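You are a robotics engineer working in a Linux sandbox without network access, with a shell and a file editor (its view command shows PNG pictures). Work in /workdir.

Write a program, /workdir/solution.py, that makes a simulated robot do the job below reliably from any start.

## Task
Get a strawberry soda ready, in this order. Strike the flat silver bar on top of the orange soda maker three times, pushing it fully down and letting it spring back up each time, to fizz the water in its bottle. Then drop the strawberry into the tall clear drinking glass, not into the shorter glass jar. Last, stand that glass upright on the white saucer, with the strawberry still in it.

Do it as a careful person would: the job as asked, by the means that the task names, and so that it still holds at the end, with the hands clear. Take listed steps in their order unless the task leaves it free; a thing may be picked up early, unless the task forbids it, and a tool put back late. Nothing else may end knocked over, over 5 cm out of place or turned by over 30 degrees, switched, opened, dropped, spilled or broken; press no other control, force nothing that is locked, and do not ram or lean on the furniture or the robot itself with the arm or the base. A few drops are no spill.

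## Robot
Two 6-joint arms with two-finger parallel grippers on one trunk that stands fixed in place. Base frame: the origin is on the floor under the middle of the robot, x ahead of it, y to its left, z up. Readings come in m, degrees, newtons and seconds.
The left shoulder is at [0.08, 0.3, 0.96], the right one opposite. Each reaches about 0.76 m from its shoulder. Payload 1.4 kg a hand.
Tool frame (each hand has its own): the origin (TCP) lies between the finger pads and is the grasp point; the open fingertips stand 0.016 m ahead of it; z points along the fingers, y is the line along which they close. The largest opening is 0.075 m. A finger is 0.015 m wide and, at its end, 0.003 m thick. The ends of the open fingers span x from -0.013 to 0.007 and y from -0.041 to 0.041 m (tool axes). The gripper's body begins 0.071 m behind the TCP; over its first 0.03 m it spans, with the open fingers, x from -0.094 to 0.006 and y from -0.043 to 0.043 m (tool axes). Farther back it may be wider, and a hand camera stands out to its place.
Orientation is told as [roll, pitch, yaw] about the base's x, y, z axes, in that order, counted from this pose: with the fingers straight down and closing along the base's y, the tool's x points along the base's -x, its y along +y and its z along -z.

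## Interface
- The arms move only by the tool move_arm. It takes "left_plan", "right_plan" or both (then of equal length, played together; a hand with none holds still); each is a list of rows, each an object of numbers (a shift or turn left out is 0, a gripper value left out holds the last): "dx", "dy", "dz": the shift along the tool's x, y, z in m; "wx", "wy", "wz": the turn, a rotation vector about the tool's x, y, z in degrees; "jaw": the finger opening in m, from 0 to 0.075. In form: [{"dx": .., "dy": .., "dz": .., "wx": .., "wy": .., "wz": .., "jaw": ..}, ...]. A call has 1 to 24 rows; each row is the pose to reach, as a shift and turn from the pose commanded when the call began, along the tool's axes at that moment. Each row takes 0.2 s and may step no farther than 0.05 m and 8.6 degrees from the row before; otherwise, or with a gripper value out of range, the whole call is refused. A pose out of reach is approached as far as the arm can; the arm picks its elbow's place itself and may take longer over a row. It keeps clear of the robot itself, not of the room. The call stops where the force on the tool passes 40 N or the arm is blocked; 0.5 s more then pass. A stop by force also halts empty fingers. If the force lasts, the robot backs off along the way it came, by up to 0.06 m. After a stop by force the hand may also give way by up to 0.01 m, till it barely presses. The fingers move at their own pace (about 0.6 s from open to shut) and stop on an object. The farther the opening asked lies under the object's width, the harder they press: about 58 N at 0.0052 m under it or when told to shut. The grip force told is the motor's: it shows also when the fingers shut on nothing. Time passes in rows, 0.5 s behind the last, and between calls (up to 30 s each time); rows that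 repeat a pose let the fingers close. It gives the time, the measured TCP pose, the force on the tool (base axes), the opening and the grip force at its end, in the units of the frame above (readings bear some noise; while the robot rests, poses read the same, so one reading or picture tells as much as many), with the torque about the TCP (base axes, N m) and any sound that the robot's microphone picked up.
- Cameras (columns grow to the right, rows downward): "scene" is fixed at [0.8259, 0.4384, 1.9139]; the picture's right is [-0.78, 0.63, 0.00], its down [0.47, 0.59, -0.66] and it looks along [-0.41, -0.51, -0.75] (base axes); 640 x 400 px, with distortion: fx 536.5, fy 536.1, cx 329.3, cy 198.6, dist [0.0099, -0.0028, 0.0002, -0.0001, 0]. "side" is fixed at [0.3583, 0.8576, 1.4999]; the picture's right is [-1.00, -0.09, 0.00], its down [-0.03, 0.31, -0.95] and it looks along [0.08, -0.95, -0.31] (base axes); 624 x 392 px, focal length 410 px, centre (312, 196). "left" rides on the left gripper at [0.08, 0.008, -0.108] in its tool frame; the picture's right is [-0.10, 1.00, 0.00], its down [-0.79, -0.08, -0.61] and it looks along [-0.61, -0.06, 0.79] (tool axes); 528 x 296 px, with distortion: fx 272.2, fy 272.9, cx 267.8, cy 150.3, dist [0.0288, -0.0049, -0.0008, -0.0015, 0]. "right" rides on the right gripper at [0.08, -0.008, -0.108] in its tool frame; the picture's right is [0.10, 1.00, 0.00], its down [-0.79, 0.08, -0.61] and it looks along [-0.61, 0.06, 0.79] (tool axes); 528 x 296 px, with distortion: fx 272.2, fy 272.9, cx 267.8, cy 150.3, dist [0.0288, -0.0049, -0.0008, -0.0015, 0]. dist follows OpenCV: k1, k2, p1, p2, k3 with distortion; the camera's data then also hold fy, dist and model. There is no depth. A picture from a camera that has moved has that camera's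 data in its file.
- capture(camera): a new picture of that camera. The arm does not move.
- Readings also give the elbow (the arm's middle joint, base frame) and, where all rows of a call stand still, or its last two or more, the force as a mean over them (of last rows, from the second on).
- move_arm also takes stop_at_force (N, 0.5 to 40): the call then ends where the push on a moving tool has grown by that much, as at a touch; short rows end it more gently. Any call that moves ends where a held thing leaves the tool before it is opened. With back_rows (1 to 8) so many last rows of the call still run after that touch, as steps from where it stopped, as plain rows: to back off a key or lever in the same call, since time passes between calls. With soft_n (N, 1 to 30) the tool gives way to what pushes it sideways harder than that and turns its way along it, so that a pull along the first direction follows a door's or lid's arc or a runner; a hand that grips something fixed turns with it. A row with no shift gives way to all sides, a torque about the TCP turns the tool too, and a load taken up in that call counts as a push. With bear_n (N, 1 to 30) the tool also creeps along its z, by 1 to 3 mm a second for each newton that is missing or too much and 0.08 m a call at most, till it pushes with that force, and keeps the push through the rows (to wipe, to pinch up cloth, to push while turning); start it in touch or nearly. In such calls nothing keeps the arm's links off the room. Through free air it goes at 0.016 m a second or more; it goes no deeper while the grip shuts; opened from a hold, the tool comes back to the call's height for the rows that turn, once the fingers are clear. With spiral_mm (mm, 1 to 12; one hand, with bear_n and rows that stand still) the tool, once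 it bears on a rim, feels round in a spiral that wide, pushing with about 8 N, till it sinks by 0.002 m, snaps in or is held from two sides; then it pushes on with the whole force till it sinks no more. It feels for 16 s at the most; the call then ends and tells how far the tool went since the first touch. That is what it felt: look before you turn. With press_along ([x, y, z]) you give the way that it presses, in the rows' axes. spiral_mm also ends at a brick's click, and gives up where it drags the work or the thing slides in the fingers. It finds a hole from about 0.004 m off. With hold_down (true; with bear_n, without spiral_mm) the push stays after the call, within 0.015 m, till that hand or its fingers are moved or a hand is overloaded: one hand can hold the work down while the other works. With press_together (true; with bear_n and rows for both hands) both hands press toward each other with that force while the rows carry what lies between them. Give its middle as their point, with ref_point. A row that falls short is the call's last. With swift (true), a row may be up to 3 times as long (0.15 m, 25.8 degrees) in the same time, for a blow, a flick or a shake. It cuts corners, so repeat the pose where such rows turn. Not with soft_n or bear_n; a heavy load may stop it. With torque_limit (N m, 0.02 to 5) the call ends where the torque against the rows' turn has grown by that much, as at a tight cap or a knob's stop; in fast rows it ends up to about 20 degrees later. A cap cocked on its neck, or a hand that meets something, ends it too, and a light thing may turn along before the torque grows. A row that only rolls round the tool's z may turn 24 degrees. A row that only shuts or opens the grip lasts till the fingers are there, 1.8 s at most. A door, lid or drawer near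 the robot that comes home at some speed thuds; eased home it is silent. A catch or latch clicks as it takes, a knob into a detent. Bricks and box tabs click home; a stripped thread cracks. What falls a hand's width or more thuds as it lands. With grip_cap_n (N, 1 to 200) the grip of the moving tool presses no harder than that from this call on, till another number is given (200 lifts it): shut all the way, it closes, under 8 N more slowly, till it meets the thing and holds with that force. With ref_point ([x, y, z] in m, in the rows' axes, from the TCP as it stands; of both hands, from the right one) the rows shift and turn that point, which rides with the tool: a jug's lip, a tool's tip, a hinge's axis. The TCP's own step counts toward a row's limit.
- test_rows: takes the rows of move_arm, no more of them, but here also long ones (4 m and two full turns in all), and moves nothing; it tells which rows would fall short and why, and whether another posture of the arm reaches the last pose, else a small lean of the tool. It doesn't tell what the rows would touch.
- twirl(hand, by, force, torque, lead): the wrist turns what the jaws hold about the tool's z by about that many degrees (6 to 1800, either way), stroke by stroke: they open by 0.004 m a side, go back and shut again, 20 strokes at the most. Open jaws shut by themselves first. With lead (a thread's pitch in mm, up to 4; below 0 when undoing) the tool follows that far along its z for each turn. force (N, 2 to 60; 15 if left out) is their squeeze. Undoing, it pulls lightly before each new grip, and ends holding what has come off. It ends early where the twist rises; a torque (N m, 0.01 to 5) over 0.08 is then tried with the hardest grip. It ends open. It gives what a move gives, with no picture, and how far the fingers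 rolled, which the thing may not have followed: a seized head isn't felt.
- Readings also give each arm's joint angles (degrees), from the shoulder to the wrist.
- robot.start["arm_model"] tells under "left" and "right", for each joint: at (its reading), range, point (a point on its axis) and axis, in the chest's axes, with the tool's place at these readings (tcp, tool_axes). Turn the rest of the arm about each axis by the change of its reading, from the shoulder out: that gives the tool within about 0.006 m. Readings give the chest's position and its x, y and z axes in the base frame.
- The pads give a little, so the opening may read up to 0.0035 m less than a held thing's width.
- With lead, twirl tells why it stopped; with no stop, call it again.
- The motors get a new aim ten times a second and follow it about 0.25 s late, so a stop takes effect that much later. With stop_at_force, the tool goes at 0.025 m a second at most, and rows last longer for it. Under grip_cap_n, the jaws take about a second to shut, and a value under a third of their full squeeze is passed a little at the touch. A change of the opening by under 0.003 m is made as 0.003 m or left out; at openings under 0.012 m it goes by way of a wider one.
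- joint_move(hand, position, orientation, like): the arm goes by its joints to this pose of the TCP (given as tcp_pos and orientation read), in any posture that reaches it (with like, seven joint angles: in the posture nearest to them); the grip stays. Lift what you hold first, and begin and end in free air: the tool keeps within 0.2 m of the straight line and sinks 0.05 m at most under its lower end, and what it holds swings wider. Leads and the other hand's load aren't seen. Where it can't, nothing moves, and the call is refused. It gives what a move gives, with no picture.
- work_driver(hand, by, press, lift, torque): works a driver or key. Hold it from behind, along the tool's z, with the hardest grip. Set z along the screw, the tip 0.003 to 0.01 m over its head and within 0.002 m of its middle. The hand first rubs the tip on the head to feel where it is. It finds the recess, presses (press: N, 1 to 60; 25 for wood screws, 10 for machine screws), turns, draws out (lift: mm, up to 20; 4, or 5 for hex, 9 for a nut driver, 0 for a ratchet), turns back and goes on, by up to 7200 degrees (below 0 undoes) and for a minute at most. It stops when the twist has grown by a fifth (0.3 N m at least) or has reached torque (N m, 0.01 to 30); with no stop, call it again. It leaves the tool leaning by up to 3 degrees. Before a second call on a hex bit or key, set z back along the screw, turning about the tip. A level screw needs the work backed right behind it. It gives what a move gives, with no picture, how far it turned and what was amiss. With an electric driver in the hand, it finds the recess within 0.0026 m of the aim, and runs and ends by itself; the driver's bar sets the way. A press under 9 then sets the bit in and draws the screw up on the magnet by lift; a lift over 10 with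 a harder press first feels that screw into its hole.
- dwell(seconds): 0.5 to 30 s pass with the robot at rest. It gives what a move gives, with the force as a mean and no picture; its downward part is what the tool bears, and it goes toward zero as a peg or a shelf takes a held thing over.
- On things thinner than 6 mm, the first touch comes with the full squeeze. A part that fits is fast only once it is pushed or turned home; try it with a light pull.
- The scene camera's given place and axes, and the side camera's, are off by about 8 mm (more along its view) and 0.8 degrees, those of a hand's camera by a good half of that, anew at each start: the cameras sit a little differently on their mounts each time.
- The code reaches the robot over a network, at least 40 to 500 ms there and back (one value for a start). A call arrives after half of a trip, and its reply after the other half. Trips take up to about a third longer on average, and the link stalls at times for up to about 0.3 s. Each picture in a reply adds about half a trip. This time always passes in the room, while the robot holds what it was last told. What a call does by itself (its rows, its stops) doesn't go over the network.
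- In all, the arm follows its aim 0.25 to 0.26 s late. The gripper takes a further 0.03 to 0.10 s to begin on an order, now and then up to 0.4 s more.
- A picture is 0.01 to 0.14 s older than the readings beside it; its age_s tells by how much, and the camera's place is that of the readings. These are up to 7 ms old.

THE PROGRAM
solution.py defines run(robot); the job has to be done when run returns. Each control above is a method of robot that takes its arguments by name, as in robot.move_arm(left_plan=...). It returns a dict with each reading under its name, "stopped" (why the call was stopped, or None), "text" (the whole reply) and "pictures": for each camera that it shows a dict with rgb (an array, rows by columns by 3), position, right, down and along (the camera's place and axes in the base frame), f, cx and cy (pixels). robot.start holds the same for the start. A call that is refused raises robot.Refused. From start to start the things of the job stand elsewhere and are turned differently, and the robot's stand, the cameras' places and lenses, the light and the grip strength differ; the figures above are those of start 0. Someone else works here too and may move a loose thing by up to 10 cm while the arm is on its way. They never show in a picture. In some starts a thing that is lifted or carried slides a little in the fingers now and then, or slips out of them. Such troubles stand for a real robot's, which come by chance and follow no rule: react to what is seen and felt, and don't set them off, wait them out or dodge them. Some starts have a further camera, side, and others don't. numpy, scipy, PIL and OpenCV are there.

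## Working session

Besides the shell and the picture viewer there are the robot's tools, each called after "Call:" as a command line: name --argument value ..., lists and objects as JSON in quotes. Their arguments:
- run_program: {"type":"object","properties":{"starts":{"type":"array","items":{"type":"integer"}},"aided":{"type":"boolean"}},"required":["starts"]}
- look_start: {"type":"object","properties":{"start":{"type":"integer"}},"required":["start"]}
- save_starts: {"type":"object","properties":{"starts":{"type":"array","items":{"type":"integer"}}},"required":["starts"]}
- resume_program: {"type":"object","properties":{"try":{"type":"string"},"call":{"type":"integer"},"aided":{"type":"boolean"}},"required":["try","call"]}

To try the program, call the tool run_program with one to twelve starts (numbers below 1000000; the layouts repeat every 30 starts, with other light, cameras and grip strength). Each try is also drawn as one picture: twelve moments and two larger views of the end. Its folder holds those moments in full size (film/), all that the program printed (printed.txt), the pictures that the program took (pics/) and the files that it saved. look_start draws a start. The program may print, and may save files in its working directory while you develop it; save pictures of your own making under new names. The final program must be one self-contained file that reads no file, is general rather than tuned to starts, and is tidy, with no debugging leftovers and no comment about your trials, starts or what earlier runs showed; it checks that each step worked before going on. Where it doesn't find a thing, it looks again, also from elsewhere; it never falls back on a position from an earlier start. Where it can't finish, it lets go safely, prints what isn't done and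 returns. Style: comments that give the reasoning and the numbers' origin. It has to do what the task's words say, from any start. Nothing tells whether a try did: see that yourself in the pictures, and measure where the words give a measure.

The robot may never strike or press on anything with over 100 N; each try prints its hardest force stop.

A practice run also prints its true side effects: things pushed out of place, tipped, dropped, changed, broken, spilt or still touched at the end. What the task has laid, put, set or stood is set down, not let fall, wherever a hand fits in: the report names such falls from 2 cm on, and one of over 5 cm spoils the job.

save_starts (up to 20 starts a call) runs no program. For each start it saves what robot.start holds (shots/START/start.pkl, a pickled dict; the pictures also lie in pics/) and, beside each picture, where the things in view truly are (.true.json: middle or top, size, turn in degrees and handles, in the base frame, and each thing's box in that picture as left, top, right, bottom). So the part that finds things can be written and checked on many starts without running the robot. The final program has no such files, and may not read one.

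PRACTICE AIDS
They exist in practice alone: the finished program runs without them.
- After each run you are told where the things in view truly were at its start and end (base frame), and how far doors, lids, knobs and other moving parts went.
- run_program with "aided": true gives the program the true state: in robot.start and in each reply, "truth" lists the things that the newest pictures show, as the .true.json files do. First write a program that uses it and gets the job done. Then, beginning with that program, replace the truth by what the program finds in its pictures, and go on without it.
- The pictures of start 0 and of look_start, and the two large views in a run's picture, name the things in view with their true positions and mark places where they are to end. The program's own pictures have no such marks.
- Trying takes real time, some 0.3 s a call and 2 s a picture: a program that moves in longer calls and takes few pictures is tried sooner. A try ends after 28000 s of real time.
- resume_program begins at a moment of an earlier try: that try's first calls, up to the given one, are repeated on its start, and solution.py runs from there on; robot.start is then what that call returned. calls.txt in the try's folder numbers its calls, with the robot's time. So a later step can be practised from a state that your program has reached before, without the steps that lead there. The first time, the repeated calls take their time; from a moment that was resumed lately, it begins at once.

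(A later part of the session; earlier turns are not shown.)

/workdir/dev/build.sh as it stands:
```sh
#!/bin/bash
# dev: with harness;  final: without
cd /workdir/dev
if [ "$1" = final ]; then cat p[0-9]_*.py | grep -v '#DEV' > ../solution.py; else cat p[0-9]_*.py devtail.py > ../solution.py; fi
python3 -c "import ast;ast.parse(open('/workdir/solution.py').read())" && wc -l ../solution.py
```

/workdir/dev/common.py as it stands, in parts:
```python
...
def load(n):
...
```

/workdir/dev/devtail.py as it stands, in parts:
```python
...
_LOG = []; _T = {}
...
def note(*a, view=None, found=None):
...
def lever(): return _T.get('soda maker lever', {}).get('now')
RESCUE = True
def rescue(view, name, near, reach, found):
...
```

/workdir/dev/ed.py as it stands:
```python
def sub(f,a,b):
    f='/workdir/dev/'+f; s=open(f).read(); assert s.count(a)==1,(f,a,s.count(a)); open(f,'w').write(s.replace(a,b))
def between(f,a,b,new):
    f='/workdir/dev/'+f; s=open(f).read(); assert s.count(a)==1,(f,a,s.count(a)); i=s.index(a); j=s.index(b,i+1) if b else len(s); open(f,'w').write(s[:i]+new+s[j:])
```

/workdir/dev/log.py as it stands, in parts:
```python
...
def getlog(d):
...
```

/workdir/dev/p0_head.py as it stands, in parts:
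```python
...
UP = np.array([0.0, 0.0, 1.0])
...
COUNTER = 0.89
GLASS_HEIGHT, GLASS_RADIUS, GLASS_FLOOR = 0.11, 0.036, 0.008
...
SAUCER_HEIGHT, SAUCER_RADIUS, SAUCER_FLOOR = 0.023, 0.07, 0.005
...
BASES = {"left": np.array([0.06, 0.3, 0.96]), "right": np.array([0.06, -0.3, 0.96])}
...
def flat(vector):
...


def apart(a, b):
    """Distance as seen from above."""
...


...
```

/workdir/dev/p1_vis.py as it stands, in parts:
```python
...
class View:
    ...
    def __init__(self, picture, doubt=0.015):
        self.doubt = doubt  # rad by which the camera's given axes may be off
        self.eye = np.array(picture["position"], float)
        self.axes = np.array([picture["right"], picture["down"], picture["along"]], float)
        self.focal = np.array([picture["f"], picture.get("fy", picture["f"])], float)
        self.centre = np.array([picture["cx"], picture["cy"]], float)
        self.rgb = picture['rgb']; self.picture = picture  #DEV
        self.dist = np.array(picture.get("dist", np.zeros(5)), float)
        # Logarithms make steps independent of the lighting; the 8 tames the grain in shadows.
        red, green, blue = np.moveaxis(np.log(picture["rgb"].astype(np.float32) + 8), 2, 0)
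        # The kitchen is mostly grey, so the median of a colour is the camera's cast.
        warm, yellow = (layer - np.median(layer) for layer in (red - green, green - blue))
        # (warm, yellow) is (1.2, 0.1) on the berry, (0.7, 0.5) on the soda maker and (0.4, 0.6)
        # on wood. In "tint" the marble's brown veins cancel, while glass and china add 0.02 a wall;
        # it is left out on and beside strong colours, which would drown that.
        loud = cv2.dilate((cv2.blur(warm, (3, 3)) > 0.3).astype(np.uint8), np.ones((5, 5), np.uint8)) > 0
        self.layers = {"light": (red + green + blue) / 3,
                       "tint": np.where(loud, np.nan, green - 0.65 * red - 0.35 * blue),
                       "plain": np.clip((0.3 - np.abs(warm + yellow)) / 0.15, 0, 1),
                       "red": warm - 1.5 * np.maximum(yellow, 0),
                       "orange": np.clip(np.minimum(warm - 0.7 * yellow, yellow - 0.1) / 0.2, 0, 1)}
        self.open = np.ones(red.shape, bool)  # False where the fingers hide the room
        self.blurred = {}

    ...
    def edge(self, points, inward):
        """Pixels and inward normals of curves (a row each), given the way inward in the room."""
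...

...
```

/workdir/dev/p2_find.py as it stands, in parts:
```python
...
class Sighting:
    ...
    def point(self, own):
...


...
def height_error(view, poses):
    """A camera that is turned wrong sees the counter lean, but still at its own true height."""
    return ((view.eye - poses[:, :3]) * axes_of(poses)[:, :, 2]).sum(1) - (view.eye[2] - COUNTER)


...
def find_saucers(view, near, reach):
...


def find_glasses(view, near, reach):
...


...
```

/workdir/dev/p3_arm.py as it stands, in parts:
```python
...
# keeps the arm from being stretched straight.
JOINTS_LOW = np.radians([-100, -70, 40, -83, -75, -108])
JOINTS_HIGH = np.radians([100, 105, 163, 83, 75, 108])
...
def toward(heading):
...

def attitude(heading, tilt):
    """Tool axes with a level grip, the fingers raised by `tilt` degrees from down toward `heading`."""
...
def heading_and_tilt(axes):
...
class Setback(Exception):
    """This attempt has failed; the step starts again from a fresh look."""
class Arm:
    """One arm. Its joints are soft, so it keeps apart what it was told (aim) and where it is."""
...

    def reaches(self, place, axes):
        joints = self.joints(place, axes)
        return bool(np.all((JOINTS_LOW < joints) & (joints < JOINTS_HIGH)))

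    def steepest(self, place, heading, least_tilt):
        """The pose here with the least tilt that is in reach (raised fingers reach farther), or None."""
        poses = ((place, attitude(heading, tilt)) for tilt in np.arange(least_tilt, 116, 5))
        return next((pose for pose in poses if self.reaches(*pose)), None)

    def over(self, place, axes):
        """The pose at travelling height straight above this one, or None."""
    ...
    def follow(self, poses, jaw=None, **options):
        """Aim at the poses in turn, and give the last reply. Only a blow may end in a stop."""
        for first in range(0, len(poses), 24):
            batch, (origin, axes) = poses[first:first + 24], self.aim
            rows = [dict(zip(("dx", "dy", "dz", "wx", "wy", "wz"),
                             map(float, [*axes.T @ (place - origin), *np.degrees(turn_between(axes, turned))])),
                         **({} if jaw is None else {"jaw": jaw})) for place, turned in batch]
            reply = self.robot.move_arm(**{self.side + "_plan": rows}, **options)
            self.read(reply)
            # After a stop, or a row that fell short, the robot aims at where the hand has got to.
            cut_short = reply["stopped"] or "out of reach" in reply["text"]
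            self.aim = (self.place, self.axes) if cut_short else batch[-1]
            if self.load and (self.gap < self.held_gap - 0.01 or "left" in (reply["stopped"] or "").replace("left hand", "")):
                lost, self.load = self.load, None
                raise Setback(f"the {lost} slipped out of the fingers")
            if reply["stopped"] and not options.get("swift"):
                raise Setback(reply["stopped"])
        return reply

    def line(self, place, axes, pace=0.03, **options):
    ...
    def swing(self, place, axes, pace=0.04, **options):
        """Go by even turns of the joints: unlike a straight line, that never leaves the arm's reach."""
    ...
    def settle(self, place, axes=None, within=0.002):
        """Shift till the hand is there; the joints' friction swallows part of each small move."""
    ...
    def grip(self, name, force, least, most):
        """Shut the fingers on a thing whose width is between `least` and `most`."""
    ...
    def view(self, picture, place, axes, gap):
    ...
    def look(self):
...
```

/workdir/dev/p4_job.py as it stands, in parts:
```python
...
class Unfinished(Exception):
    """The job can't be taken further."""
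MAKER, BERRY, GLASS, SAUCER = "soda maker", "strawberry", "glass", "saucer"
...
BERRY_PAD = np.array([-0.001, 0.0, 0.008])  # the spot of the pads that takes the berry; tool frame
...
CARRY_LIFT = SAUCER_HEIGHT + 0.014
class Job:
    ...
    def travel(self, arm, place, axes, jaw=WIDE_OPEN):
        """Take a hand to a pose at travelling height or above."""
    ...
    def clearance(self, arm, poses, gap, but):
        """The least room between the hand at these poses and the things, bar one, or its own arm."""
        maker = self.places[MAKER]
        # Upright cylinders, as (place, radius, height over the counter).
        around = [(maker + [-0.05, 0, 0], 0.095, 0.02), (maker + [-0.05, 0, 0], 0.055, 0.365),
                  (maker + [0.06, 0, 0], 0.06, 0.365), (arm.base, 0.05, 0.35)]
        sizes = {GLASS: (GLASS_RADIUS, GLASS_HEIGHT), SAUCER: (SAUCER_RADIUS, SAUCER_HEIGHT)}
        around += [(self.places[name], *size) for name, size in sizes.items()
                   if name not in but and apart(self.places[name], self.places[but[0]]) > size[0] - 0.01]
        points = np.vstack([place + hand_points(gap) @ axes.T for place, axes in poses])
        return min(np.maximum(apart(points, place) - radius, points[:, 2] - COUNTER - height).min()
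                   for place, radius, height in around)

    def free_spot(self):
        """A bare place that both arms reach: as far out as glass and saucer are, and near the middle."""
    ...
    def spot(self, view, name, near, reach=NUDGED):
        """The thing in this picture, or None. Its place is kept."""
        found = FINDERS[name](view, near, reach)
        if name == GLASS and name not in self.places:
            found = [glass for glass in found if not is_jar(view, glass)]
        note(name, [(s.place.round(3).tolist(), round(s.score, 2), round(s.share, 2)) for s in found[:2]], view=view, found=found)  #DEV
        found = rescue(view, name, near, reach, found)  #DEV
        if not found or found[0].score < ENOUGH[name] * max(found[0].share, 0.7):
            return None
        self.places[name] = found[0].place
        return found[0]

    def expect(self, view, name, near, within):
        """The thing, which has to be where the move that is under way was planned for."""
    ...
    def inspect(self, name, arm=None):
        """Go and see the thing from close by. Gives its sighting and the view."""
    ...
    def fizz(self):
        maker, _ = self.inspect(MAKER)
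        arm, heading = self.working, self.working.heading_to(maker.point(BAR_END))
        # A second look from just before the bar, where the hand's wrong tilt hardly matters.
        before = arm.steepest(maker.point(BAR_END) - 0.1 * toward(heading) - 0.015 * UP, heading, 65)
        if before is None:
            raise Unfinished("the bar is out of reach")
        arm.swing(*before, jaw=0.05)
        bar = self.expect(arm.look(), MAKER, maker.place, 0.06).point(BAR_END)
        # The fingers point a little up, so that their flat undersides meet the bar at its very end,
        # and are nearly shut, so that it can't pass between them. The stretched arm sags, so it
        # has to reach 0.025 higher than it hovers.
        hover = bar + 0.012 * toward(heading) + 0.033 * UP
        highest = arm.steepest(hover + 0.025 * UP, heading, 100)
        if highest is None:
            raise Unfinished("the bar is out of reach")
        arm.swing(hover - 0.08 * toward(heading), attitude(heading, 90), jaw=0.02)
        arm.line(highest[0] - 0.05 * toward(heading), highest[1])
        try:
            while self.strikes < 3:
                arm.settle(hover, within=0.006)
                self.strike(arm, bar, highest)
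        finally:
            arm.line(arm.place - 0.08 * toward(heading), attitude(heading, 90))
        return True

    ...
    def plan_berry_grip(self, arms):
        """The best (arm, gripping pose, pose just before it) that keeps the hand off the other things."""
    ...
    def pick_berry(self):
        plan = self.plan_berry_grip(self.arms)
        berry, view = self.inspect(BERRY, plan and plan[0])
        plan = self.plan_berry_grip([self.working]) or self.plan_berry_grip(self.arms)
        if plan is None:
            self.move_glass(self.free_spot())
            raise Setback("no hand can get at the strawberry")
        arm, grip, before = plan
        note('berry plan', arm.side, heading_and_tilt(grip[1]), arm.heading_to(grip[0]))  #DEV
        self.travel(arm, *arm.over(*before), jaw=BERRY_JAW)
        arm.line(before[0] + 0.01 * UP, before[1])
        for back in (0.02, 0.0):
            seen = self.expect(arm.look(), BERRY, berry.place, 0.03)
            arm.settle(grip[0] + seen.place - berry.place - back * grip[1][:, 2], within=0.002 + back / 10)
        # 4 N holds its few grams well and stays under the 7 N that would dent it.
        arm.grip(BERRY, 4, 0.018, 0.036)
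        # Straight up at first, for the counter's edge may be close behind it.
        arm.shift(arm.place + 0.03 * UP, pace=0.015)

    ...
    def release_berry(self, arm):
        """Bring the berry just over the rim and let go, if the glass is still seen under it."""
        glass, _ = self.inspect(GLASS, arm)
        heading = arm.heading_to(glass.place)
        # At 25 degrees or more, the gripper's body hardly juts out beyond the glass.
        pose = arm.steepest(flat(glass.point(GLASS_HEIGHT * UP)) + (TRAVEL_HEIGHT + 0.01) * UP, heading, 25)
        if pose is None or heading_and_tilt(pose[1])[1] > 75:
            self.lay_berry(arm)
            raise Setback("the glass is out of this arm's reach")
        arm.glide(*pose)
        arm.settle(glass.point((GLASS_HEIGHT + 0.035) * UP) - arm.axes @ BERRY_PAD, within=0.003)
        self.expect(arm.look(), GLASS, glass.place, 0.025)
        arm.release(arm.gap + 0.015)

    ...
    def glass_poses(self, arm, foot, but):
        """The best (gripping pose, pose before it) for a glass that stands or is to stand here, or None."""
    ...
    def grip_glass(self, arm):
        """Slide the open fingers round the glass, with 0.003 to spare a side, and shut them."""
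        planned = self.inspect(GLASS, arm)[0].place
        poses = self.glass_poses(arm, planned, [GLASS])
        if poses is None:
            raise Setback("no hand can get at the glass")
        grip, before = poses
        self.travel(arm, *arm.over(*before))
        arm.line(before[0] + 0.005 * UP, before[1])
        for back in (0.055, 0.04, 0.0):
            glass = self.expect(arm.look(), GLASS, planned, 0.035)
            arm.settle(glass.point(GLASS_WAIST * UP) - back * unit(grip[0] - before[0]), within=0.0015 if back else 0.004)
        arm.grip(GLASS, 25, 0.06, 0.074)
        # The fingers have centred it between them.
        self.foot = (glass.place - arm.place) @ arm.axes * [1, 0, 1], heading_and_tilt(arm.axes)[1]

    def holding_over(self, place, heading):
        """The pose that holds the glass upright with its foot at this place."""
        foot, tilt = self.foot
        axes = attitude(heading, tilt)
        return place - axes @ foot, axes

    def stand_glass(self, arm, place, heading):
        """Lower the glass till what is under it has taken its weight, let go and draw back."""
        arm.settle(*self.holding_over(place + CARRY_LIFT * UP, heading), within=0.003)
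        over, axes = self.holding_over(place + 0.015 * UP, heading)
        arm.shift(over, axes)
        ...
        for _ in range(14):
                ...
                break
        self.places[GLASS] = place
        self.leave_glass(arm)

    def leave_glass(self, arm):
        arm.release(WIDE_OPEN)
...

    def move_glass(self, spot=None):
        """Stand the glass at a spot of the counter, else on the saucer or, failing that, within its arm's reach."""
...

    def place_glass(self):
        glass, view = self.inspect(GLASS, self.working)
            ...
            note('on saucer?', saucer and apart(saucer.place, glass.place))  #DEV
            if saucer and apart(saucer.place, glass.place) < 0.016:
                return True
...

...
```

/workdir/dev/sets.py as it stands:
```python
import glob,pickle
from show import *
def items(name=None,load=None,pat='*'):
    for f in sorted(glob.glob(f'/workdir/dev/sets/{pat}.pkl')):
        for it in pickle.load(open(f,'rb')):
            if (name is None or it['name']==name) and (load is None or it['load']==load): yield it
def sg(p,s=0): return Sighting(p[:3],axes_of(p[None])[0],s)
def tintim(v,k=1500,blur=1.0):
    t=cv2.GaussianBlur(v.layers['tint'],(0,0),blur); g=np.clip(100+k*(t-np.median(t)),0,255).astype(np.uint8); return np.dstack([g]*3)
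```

```bash
cd /workdir/dev && export OMP_NUM_THREADS=1 OPENBLAS_NUM_THREADS=1 && cat > t17.py <<'E'
from sets import *
S=set()
for run in sorted(glob.glob('/workdir/runs/0*_start*')):
    try: L=getlog(run)
    except Exception: continue
    gap={}
    for e in L:
        if e[0]!='call' or not isinstance(e[3],dict): continue
        r=e[3]
        if 'left_finger_gap' in r: gap=min(r['left_finger_gap'],r['right_finger_gap'])
        T={t['name']:t for t in r.get('truth',[])}
        if 'saucer' in T and 'water glass' in T and gap>0.072:
            g,s=np.array(T['water glass']['centre']),np.array(T['saucer']['centre'])
            if apart(g,s)<0.07: S.add((round(float(apart(g,s)),3),float(g[2]),T['water glass']['tilt'],T['saucer']['tilt'],run[-10:]))
for s in sorted(S): print(s)
E
python3 t17.py; python3 log.py 011_start12 200 262 | cut -c1-170 | grep -v lower
```

```text
(0.004, 0.95, 0, 0, '11_start14')
(0.004, 0.955, 11, 0, '11_start11')
(0.008, 0.95, 0, 0, '11_start11')
(0.009, 0.95, 0, 0, '010_start5')
(0.011, 0.953, 6, 0, '011_start9')
(0.012, 0.95, 0, 0, '11_start10')
(0.012, 0.95, 0, 0, '11_start12')
(0.012, 0.95, 0, 0, '11_start18')
(0.012, 0.953, 7, 0, '11_start12')
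(0.012, 0.954, 7, 0, '11_start12')
(0.013, 0.95, 0, 0, '11_start11')
(0.013, 0.952, 4, 4, '11_start12')
(0.014, 0.95, 0, 0, '010_start7')
(0.021, 0.954, 8, 0, '11_start11')
(0.026, 0.955, 13, 0, '11_start11')
(0.027, 0.955, 14, 0, '11_start11')
  #200 t296.7 l 1 [0.5036, 0.0116, 0.953] [0.0, -55.4, -33.2] gap 0.0669 21.8  
#200 glass gap 0.0669
  #201 t297.9 l 2 [0.495, 0.0161, 0.9596] [0.0, -50.7, -33.3] gap 0.0669 21.4  
  #202 t299.2 l 2 [0.5024, 0.0111, 0.987] [0.2, -54.4, -33.3] gap 0.0669 21.5  
  #203 t305.3 l 24 [0.4286, 0.3439, 1.0011] [0.4, -57.6, 8.2] gap 0.0659 21.7  
  #204 t306.3 l 1 [0.4258, 0.358, 1.0013] [0.5, -57.7, 9.8] gap 0.0659 21.2  
#205 saucer [[[0.5020, 0.3740, 0.8890], 0.4500, 0.6500], [[0.5710, 0.3830, 0.8720], 0.4400, 1.0000]] true [0.479, 0.376, 0.902]
  #206 t309.4 l 5 [0.4997, 0.3729, 0.9871] [-0.1, -55.2, 10.5] gap 0.0634 22.5  
  #207 t310.4 l 1 [0.5052, 0.3739, 0.9907] [0.1, -55.5, 10.0] gap 0.0634 22.9  
#208 saucer [[[0.5290, 0.3350, 0.9060], 0.2300, 0.6500], [[0.5300, 0.3350, 0.9050], 0.2200, 0.6500]] true [0.479, 0.376, 0.902]
#208 RESCUE saucer
  #209 t312.6 l 1 [0.5042, 0.3749, 0.9917] [-0.1, -55.2, 10.3] gap 0.0634 22.4  
  #210 t313.6 l 1 [0.5035, 0.3744, 0.9915] [-0.1, -54.8, 10.2] gap 0.0634 22.2  
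  #211 t314.6 l 1 [0.5041, 0.3738, 0.9935] [0.0, -54.9, 10.2] gap 0.0634 22.8  
  #212 t315.8 l 2 [0.5046, 0.3741, 0.9828] [-0.1, -56.3, 10.2] gap 0.0634 22.3  
  #213 t316.8 l 1 [0.504, 0.3735, 0.9786] [0.0, -56.0, 10.3] gap 0.0634 22.5  
  #214 t317.8 l 1 [0.5031, 0.3743, 0.9725] [-0.1, -55.6, 10.3] gap 0.0634 22.9  
  #215 t318.8 l 1 [0.504, 0.3748, 0.9664] [0.0, -55.3, 10.4] gap 0.0634 22.5  
  #216 t319.8 l 1 [0.5062, 0.3748, 0.9658] [-0.1, -56.5, 10.3] gap 0.0634 22.5  
  #217 t320.9 l 1 [0.5064, 0.3746, 0.9653] [-0.1, -56.7, 10.3] gap 0.0634 22.7  
  #218 t321.8 l 1 [0.507, 0.3745, 0.9645] [0.0, -57.0, 10.2] gap 0.0634 22.6  
  #219 t323.9 l 1 [0.5066, 0.3745, 0.9652] [-0.1, -57.1, 10.3] gap 0.0749 0.1  
  #220 t325.9 l 6 [0.4406, 0.3618, 0.9551] [0.3, -56.1, 9.8] gap 0.0749 0.0  
  #221 t327.5 l 4 [0.4418, 0.3623, 1.0474] [0.3, -55.2, 9.8] gap 0.0749 0.0  
  #222 t329.9 l 7 [0.41, 0.3581, 1.0544] [0.5, -20.3, 9.3] gap 0.0749 0.1  
#223 glass [[[0.5090, 0.3780, 0.8770], 0.6000, 1.0000], [[0.5090, 0.3780, 0.8780], 0.6000, 1.0000]] true [0.496, 0.376, 0.953]
#223 saucer [[[0.4850, 0.3760, 0.8880], 0.6900, 0.9000], [[0.4850, 0.3760, 0.8880], 0.6800, 0.9000]] true [0.484, 0.375, 0.902]
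#223 on saucer? 0.0246
  #224 t332.3 l 1 [0.4082, 0.3618, 1.0545] [0.4, -15.5, 9.9] gap 0.0749 0.0  
#225 saucer [[[0.4850, 0.3770, 0.8880], 0.8100, 1.0000], [[0.4840, 0.3770, 0.8880], 0.8100, 1.0000]] true [0.484, 0.375, 0.902]
  #226 t334.0 l 1 [0.4195, 0.3633, 1.0497] [0.4, -19.1, 9.8] gap 0.0749 0.1  
#227 glass [[[0.5070, 0.3770, 0.8820], 0.5900, 1.0000], [[0.5070, 0.3770, 0.8820], 0.5800, 1.0000]] true [0.496, 0.376, 0.953]
  #228 t337.1 l 7 [0.4439, 0.366, 1.0524] [0.5, -54.4, 9.5] gap 0.0749 0.1  
  #229 t338.7 l 4 [0.4425, 0.3654, 0.9523] [0.6, -55.4, 9.3] gap 0.0749 0.0  
#230 glass [[[0.5010, 0.3760, 0.8900], 0.7000, 0.9800], [[0.5030, 0.3770, 0.8900], 0.6900, 1.0000]] true [0.496, 0.376, 0.953]
  #231 t340.6 l 1 [0.4426, 0.371, 0.9462] [0.5, -54.7, 9.5] gap 0.0749 0.1  
  #232 t341.6 l 1 [0.4471, 0.3708, 0.9527] [0.6, -55.3, 9.3] gap 0.0749 0.1  
  #233 t342.6 l 1 [0.447, 0.3719, 0.9526] [0.6, -55.3, 9.4] gap 0.0749 0.1  
  #234 t343.6 l 1 [0.447, 0.3708, 0.9526] [0.6, -55.3, 9.3] gap 0.0749 0.0  
#235 glass [[[0.5010, 0.3750, 0.8910], 0.6600, 1.0000], [[0.5200, 0.3790, 0.8860], 0.6500, 1.0000]] true [0.496, 0.376, 0.953]
  #236 t345.4 l 1 [0.4552, 0.3707, 0.9476] [0.6, -54.4, 9.2] gap 0.0749 0.1  
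  #237 t346.5 l 1 [0.4638, 0.3724, 0.9565] [0.6, -55.4, 9.1] gap 0.0749 0.1  
  #238 t347.4 l 1 [0.4622, 0.372, 0.9543] [0.6, -55.2, 9.1] gap 0.0749 0.0  
  #239 t348.4 l 1 [0.4602, 0.3714, 0.9509] [0.6, -54.9, 9.1] gap 0.0749 0.1  
  #240 t349.6 l 1 [0.4602, 0.3711, 0.9511] [0.6, -54.9, 9.1] gap 0.0749 0.1  
  #241 t350.6 l 1 [0.4602, 0.3713, 0.9511] [0.6, -54.9, 9.1] gap 0.0749 0.0  
#242 glass [[[0.4850, 0.3750, 0.8960], 0.6500, 1.0000], [[0.5220, 0.3790, 0.8830], 0.6300, 1.0000]] true [0.496, 0.376, 0.953]
  #243 t352.6 l 2 [0.4858, 0.3765, 0.9616] [0.6, -55.6, 9.2] gap 0.0749 0.2  
  #244 t354.2 l 1 [0.4859, 0.3768, 0.9614] [0.4, -55.5, 9.3] gap 0.0627 23.3  
#244 glass gap 0.0627
  #245 t355.5 l 2 [0.4769, 0.3733, 0.9738] [0.3, -50.8, 9.3] gap 0.0627 23.1  
  #246 t357.2 l 2 [0.4849, 0.3748, 0.9958] [-0.1, -54.6, 9.5] gap 0.0646 28.0  
  #247 t359.2 l 4 [0.4323, 0.3661, 1.0064] [-0.4, -57.8, 10.4] gap 0.0662 25.0  
#248 saucer [[[0.6240, 0.3970, 0.8550], 0.4800, 1.0000], [[0.5290, 0.3650, 0.8810], 0.4600, 0.6200]] true [0.479, 0.374, 0.902]
#248 RESCUE saucer
  #249 t361.4 l 2 [0.4445, 0.3526, 1.0056] [1.3, -57.3, 7.1] gap 0.0662 25.0  
#250 saucer [[[0.6440, 0.3800, 0.8470], 0.4700, 1.0000], [[0.5690, 0.3670, 0.8700], 0.4200, 0.6700]] true [0.48, 0.373, 0.902]
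#250 RESCUE saucer
  #251 t364.0 l 4 [0.5128, 0.3466, 1.0056] [-0.3, -56.6, 6.9] gap 0.0662 25.0  
  #252 t365.0 l 1 [0.5137, 0.3471, 1.0052] [-0.2, -56.4, 6.9] gap 0.0662 25.3  
  #253 t366.0 l 1 [0.5141, 0.3474, 1.0048] [-0.1, -56.5, 6.8] gap 0.0662 25.3  
  #254 t367.0 l 1 [0.5145, 0.3492, 1.0044] [-0.3, -56.6, 7.0] gap 0.0662 25.6  
  #255 t368.1 l 1 [0.5149, 0.3489, 1.0041] [-0.2, -56.9, 7.0] gap 0.0662 25.3  
  #256 t369.1 l 1 [0.5152, 0.3478, 1.0037] [-0.3, -56.9, 7.1] gap 0.0662 25.3  
#257 saucer [] true [0.526, 0.36, 0.902]
#257 RESCUE saucer
  #258 t371.1 l 1 [0.5152, 0.3484, 1.0039] [-0.2, -56.5, 7.0] gap 0.0662 25.2  
  #259 t372.1 l 1 [0.5153, 0.3481, 1.0039] [0.0, -56.3, 6.9] gap 0.0662 25.2  
  #260 t373.1 l 1 [0.5149, 0.3486, 1.0039] [0.0, -56.2, 6.8] gap 0.0662 25.4  
  #261 t374.1 l 1 [0.5145, 0.3486, 1.0042] [0.0, -56.0, 6.9] gap 0.0662 24.9  
  #262 t375.1 l 1 [0.5142, 0.3485, 1.0042] [0.0, -55.9, 6.9] gap 0.0662 25.1  
```

```bash
cd /workdir/dev && export OMP_NUM_THREADS=1 OPENBLAS_NUM_THREADS=1 && python3 - <<'E'
from ed import *
# view.level
sub('p1_vis.py',"        self.eye = np.array(picture","        self.level = COUNTER  # the height at which things are sought\n        self.eye = np.array(picture")
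sub('p2_find.py','(view.eye[2] - COUNTER)','(view.eye[2] - view.level)')
# arm
sub('p3_arm.py','''    def reaches(self, place, axes):
        joints = self.joints(place, axes)
        return bool(np.all((JOINTS_LOW < joints) & (joints < JOINTS_HIGH)))

    def steepest(self, place, heading, least_tilt):
        """The pose here with the least tilt that is in reach (raised fingers reach farther), or None."""
        poses = ((place, attitude(heading, tilt)) for tilt in np.arange(least_tilt, 116, 5))
''','''    def reaches(self, place, axes):
        joints = self.joints(place, axes)
        return bool(np.all((JOINTS_LOW < joints) & (joints < JOINTS_HIGH)))

    def steepest(self, place, heading, least_tilt):
        """The pose here with the least tilt that is in reach (raised fingers reach farther), or None."""
        poses = ((place, attitude(heading, tilt)) for tilt in np.arange(least_tilt, 121, 5))
''')
sub('p3_arm.py','np.radians([-100, -70, 40,','np.radians([-100, -70, 35,')
sub('p3_arm.py','''"left" in (reply["stopped"] or "").replace("left hand", "")):''','''"left the tool" in (reply["stopped"] or "")):''')
between('p4_job.py','        # The fingers point a little up','        arm.swing(hover - 0.08','''        # The fingers point a little up, so that their flat undersides meet the bar at its very end,
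        # and are nearly shut, so that it can't pass between them. They lie 0.038 over it, or down
        # to 0.02 if the arm is too short, which sags so that it has to reach 0.025 over its hover.
        for beyond in (0.012, 0.006, 0.0, -0.006):
            hover = bar + beyond * toward(heading) + 0.033 * UP
            highest = arm.steepest(hover + 0.025 * UP, heading, 100)
            if highest and heading_and_tilt(highest[1])[1] < 118:
                break
        if highest is None:
            raise Unfinished("the bar is out of reach")
        note('beyond', beyond)  #DEV
''')
sub('p4_job.py','''        self.expect(arm.look(), GLASS, glass.place, 0.025)
        arm.release''','''        glass = self.expect(arm.look(), GLASS, glass.place, 0.025)
        arm.settle(glass.point((GLASS_HEIGHT + 0.035) * UP) - arm.axes @ BERRY_PAD, within=0.005)
        arm.release''')
sub('p4_job.py','ENOUGH[name] * max(found[0].share, 0.7)','ENOUGH[name] * max(found[0].share, 0.5)')
sub('devtail.py','max(found[0].share, 0.7)','max(found[0].share, 0.5)')
sub('p4_job.py','''        plan = self.plan_berry_grip([self.working])''','''        if apart(berry.place, self.places[GLASS]) < GLASS_RADIUS:
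            raise Setback("the strawberry seems to be in the glass after all")
        plan = self.plan_berry_grip([self.working])''')
between('p4_job.py','        sizes = {GLASS','        points = np.vstack([place + hand','''        if GLASS not in but:
            around.append((self.places[GLASS], GLASS_RADIUS, GLASS_HEIGHT))
        if apart(self.places[SAUCER], self.places[but[0]]) > SAUCER_RADIUS:
            around.append((self.places[SAUCER], SAUCER_RADIUS, SAUCER_HEIGHT))
''')
E
cat > t18.py <<'E'
from sets import *
class R: pass
r=R(); r.start=load(0)[0]; a=Arm(r,'left')
for tilt in(45,50,55,60):
  for sw in (0,30,45,60):
    ds=[d for d in np.arange(0.1,0.75,0.005) if a.reaches(a.base*[1,1,0]+[d,0,0.985],attitude(sw,tilt))]
    print(tilt,sw,round(min(ds),3),round(max(ds),3),end=' | ')
  print()
for k in range(30):
    s,t=load(k); g,c=np.array(t['water glass']['centre']),np.array(t['saucer']['centre'])
    print(k,g[:2],c[:2],[round(float(apart(p,b)),2) for b in BASES.values() for p in(g,c)],end=' ;' if k%2==0 else '\n')
E
python3 t18.py; grep -h "left the tool" -r ../runs/011_start12/calls.txt | head -2; python3 log.py 011_start12 | grep -i "left the" | cut -c1-300
```

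```text
45 0 0.125 0.61 | 45 30 0.12 0.59 | 45 45 0.135 0.565 | 45 60 0.16 0.525 | 
50 0 0.15 0.635 | 50 30 0.13 0.61 | 50 45 0.145 0.58 | 50 60 0.175 0.54 | 
55 0 0.175 0.655 | 55 30 0.14 0.63 | 55 45 0.155 0.6 | 55 60 0.185 0.55 | 
60 0 0.195 0.675 | 60 30 0.145 0.65 | 60 45 0.165 0.615 | 60 60 0.195 0.565 | 
0 [ 0.503 -0.128] [0.481 0.111] [0.62, 0.46, 0.48, 0.59] ;1 [0.499 0.105] [0.506 0.436] [0.48, 0.47, 0.6, 0.86]
2 [ 0.508 -0.28 ] [0.493 0.149] [0.73, 0.46, 0.45, 0.62] ;3 [0.574 0.131] [0.525 0.315] [0.54, 0.47, 0.67, 0.77]
4 [ 0.45  -0.013] [0.576 0.384] [0.5, 0.52, 0.48, 0.86] ;5 [ 0.518 -0.277] [0.462 0.141] [0.74, 0.43, 0.46, 0.6]
6 [0.55  0.098] [0.492 0.396] [0.53, 0.44, 0.63, 0.82] ;7 [0.566 0.147] [0.476 0.397] [0.53, 0.43, 0.68, 0.81]
8 [ 0.548 -0.074] [0.564 0.209] [0.61, 0.51, 0.54, 0.72] ;9 [ 0.524 -0.109] [0.502 0.32 ] [0.62, 0.44, 0.5, 0.76]
10 [0.522 0.05 ] [0.491 0.352] [0.53, 0.43, 0.58, 0.78] ;11 [ 0.495 -0.141] [0.424 0.22 ] [0.62, 0.37, 0.46, 0.63]
12 [0.502 0.014] [0.479 0.376] [0.53, 0.43, 0.54, 0.8] ;13 [ 0.441 -0.123] [0.398 0.234] [0.57, 0.34, 0.42, 0.63]
14 [ 0.379 -0.165] [0.374 0.179] [0.56, 0.34, 0.35, 0.57] ;15 [ 0.509 -0.048] [0.431 0.209] [0.57, 0.38, 0.51, 0.63]
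16 [ 0.44  -0.204] [0.434 0.082] [0.63, 0.43, 0.39, 0.53] ;17 [0.402 0.169] [0.508 0.431] [0.37, 0.47, 0.58, 0.86]
18 [0.5   0.055] [0.521 0.391] [0.5, 0.47, 0.57, 0.83] ;19 [ 0.393 -0.178] [0.434 0.175] [0.58, 0.39, 0.35, 0.6]
20 [ 0.431 -0.117] [0.397 0.204] [0.56, 0.35, 0.41, 0.61] ;21 [0.545 0.001] [0.508 0.378] [0.57, 0.45, 0.57, 0.81]
22 [ 0.388 -0.132] [0.518 0.106] [0.54, 0.5, 0.37, 0.61] ;23 [ 0.419 -0.114] [0.486 0.28 ] [0.55, 0.43, 0.4, 0.72]
24 [0.409 0.087] [0.516 0.443] [0.41, 0.48, 0.52, 0.87] ;25 [0.469 0.112] [0.583 0.383] [0.45, 0.53, 0.58, 0.86]
26 [ 0.436 -0.24 ] [0.498 0.148] [0.66, 0.46, 0.38, 0.63] ;27 [ 0.537 -0.28 ] [0.521 0.153] [0.75, 0.48, 0.48, 0.65]
28 [ 0.388 -0.206] [0.522 0.126] [0.6, 0.49, 0.34, 0.63] ;29 [ 0.539 -0.035] [0.482 0.391] [0.58, 0.43, 0.55, 0.81]
  #126 t199.2 r 5 [0.5742, -0.0256, 1.0445] [0.4, -54.4, 55.9] gap 0.0131 0.2 stopped in row 5 (right hand): the held thing left the tool; the commanded pose is now the measured one ['heard: thud']
```

```bash
cd /workdir/dev && export OMP_NUM_THREADS=1 OPENBLAS_NUM_THREADS=1 && python3 - <<'E'
from ed import *
between('p4_job.py','        arm.grip(GLASS, 25','    def holding_over','''        arm.grip(GLASS, 25, 0.06, 0.074)
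        # The fingers have centred it between them.
        self.foot = (glass.place - arm.place) @ arm.axes * [1, 0, 1], heading_and_tilt(arm.axes)[1]
        self.dev_held(arm, 'gripped', arm.look())  #DEV

    def dev_held(self, arm, tag, view):  #DEV
        near = arm.place + arm.axes @ self.foot[0]; view.level = near[2]  #DEV
        found = find_glasses(view, near, 0.02); view.level = COUNTER  #DEV
        note('held', tag, self.foot[0], [((s.place - arm.place) @ arm.axes, s.axes[:, 2], s.score, s.share) for s in found[:1]], arm.gap, view=view, found=found)  #DEV
        _LOG.append(('held', tag, near, arm.place, arm.axes))  #DEV

''')
between('p4_job.py','        self.places[GLASS] = place\n','    def leave_glass','''        view = arm.look(); self.dev_held(arm, 'down', view)  #DEV
        found = find_saucers(view, self.places[SAUCER], 0.03); note('saucer', 'down', [(s.place, s.score, s.share) for s in found[:1]], view=view, found=found)  #DEV
        self.places[GLASS] = place
        self.leave_glass(arm)

''')
between('p4_job.py','    def move_glass(','    def place_glass','''    def beside_saucer(self, arm, heading):
        """A pose from which the saucer shows beside the held glass, rather than behind it."""
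        saucer = flat(self.places[SAUCER]) + (self.places[GLASS][2] + CARRY_LIFT) * UP
        options = []
        for swerve, side in itertools.product(range(-45, 46, 15), (45, -45)):
            foot = saucer - 0.125 * toward(heading + swerve + side)
            pose = self.holding_over(foot, heading + swerve)
            if arm.reaches(pose[0] + 0.025 * UP, pose[1]):
                # It should be on the way, and keep the glass off the counter's edge.
                cost = abs(swerve) / 900 + apart(pose[0], arm.place) + 5 * max(saucer[0] - 0.05 - foot[0], 0)
                options.append((cost, pose))
        return min(options, key=lambda option: option[0])[1]

    def move_glass(self, spot=None):
        """Stand the glass at a spot of the counter, else on the saucer or, failing that, within its arm's reach."""
        able = [arm for arm in self.arms if self.glass_poses(arm, self.places[GLASS], [GLASS])]
        if not able:
            raise Unfinished("no hand can get at the glass")
        goal = self.places[SAUCER] if spot is None else spot
        arm = min(able, key=lambda arm: max(apart(arm.base, self.places[GLASS]), apart(arm.base, goal)))
        if spot is None:
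            goal = self.inspect(SAUCER, arm)[0].place
            poses = self.glass_poses(arm, goal, [SAUCER, GLASS])  #DEV
            if poses and apart(goal, self.places[GLASS]) > 0.12:  #DEV
                self.travel(arm, *arm.over(*poses[1])); arm.line(poses[1][0] + 0.02 * UP, poses[1][1])  #DEV
                view = arm.look(); found = find_saucers(view, goal, 0.03); note('saucer', 'low', [(s.place, s.score, s.share) for s in found[:1]], view=view, found=found)  #DEV
        self.grip_glass(arm)
        arm.settle(*self.holding_over(self.places[GLASS] + (CARRY_LIFT - 0.007) * UP, heading_and_tilt(arm.axes)[0]), within=0.005)
        for _ in range(4):
            poses = self.glass_poses(arm, goal, [SAUCER, GLASS])
            if poses is None and spot is None:
                goal = spot = self.free_spot()
                continue
            if poses is None:
                break
            heading = heading_and_tilt(poses[0][1])[0]
            if spot is not None:
                return self.stand_glass(arm, spot, heading)
            arm.settle(*self.beside_saucer(arm, heading), within=0.006)
            view = arm.look()
            self.dev_held(arm, 'beside', view)  #DEV
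            saucer = self.spot(view, SAUCER, goal)
            if not saucer:
                break
            moved, goal = apart(saucer.place, goal), flat(saucer.place) + self.places[GLASS][2] * UP
            if moved < 0.025:
                return self.stand_glass(arm, goal + SAUCER_FLOOR * UP, heading)
        raise Setback("the saucer isn't where it was")

''')
sub('p4_job.py','arm.settle(*self.holding_over(place + CARRY_LIFT * UP, heading), within=0.003)','arm.settle(*self.holding_over(place + (CARRY_LIFT - SAUCER_FLOOR) * UP, heading), within=0.003)')
sub('p4_job.py','apart(saucer.place, glass.place) < 0.016','apart(saucer.place, glass.place) < 0.116')
sub('devtail.py','RESCUE = True','RESCUE = False')
E
./build.sh
```

```text
1212 ../solution.py
```

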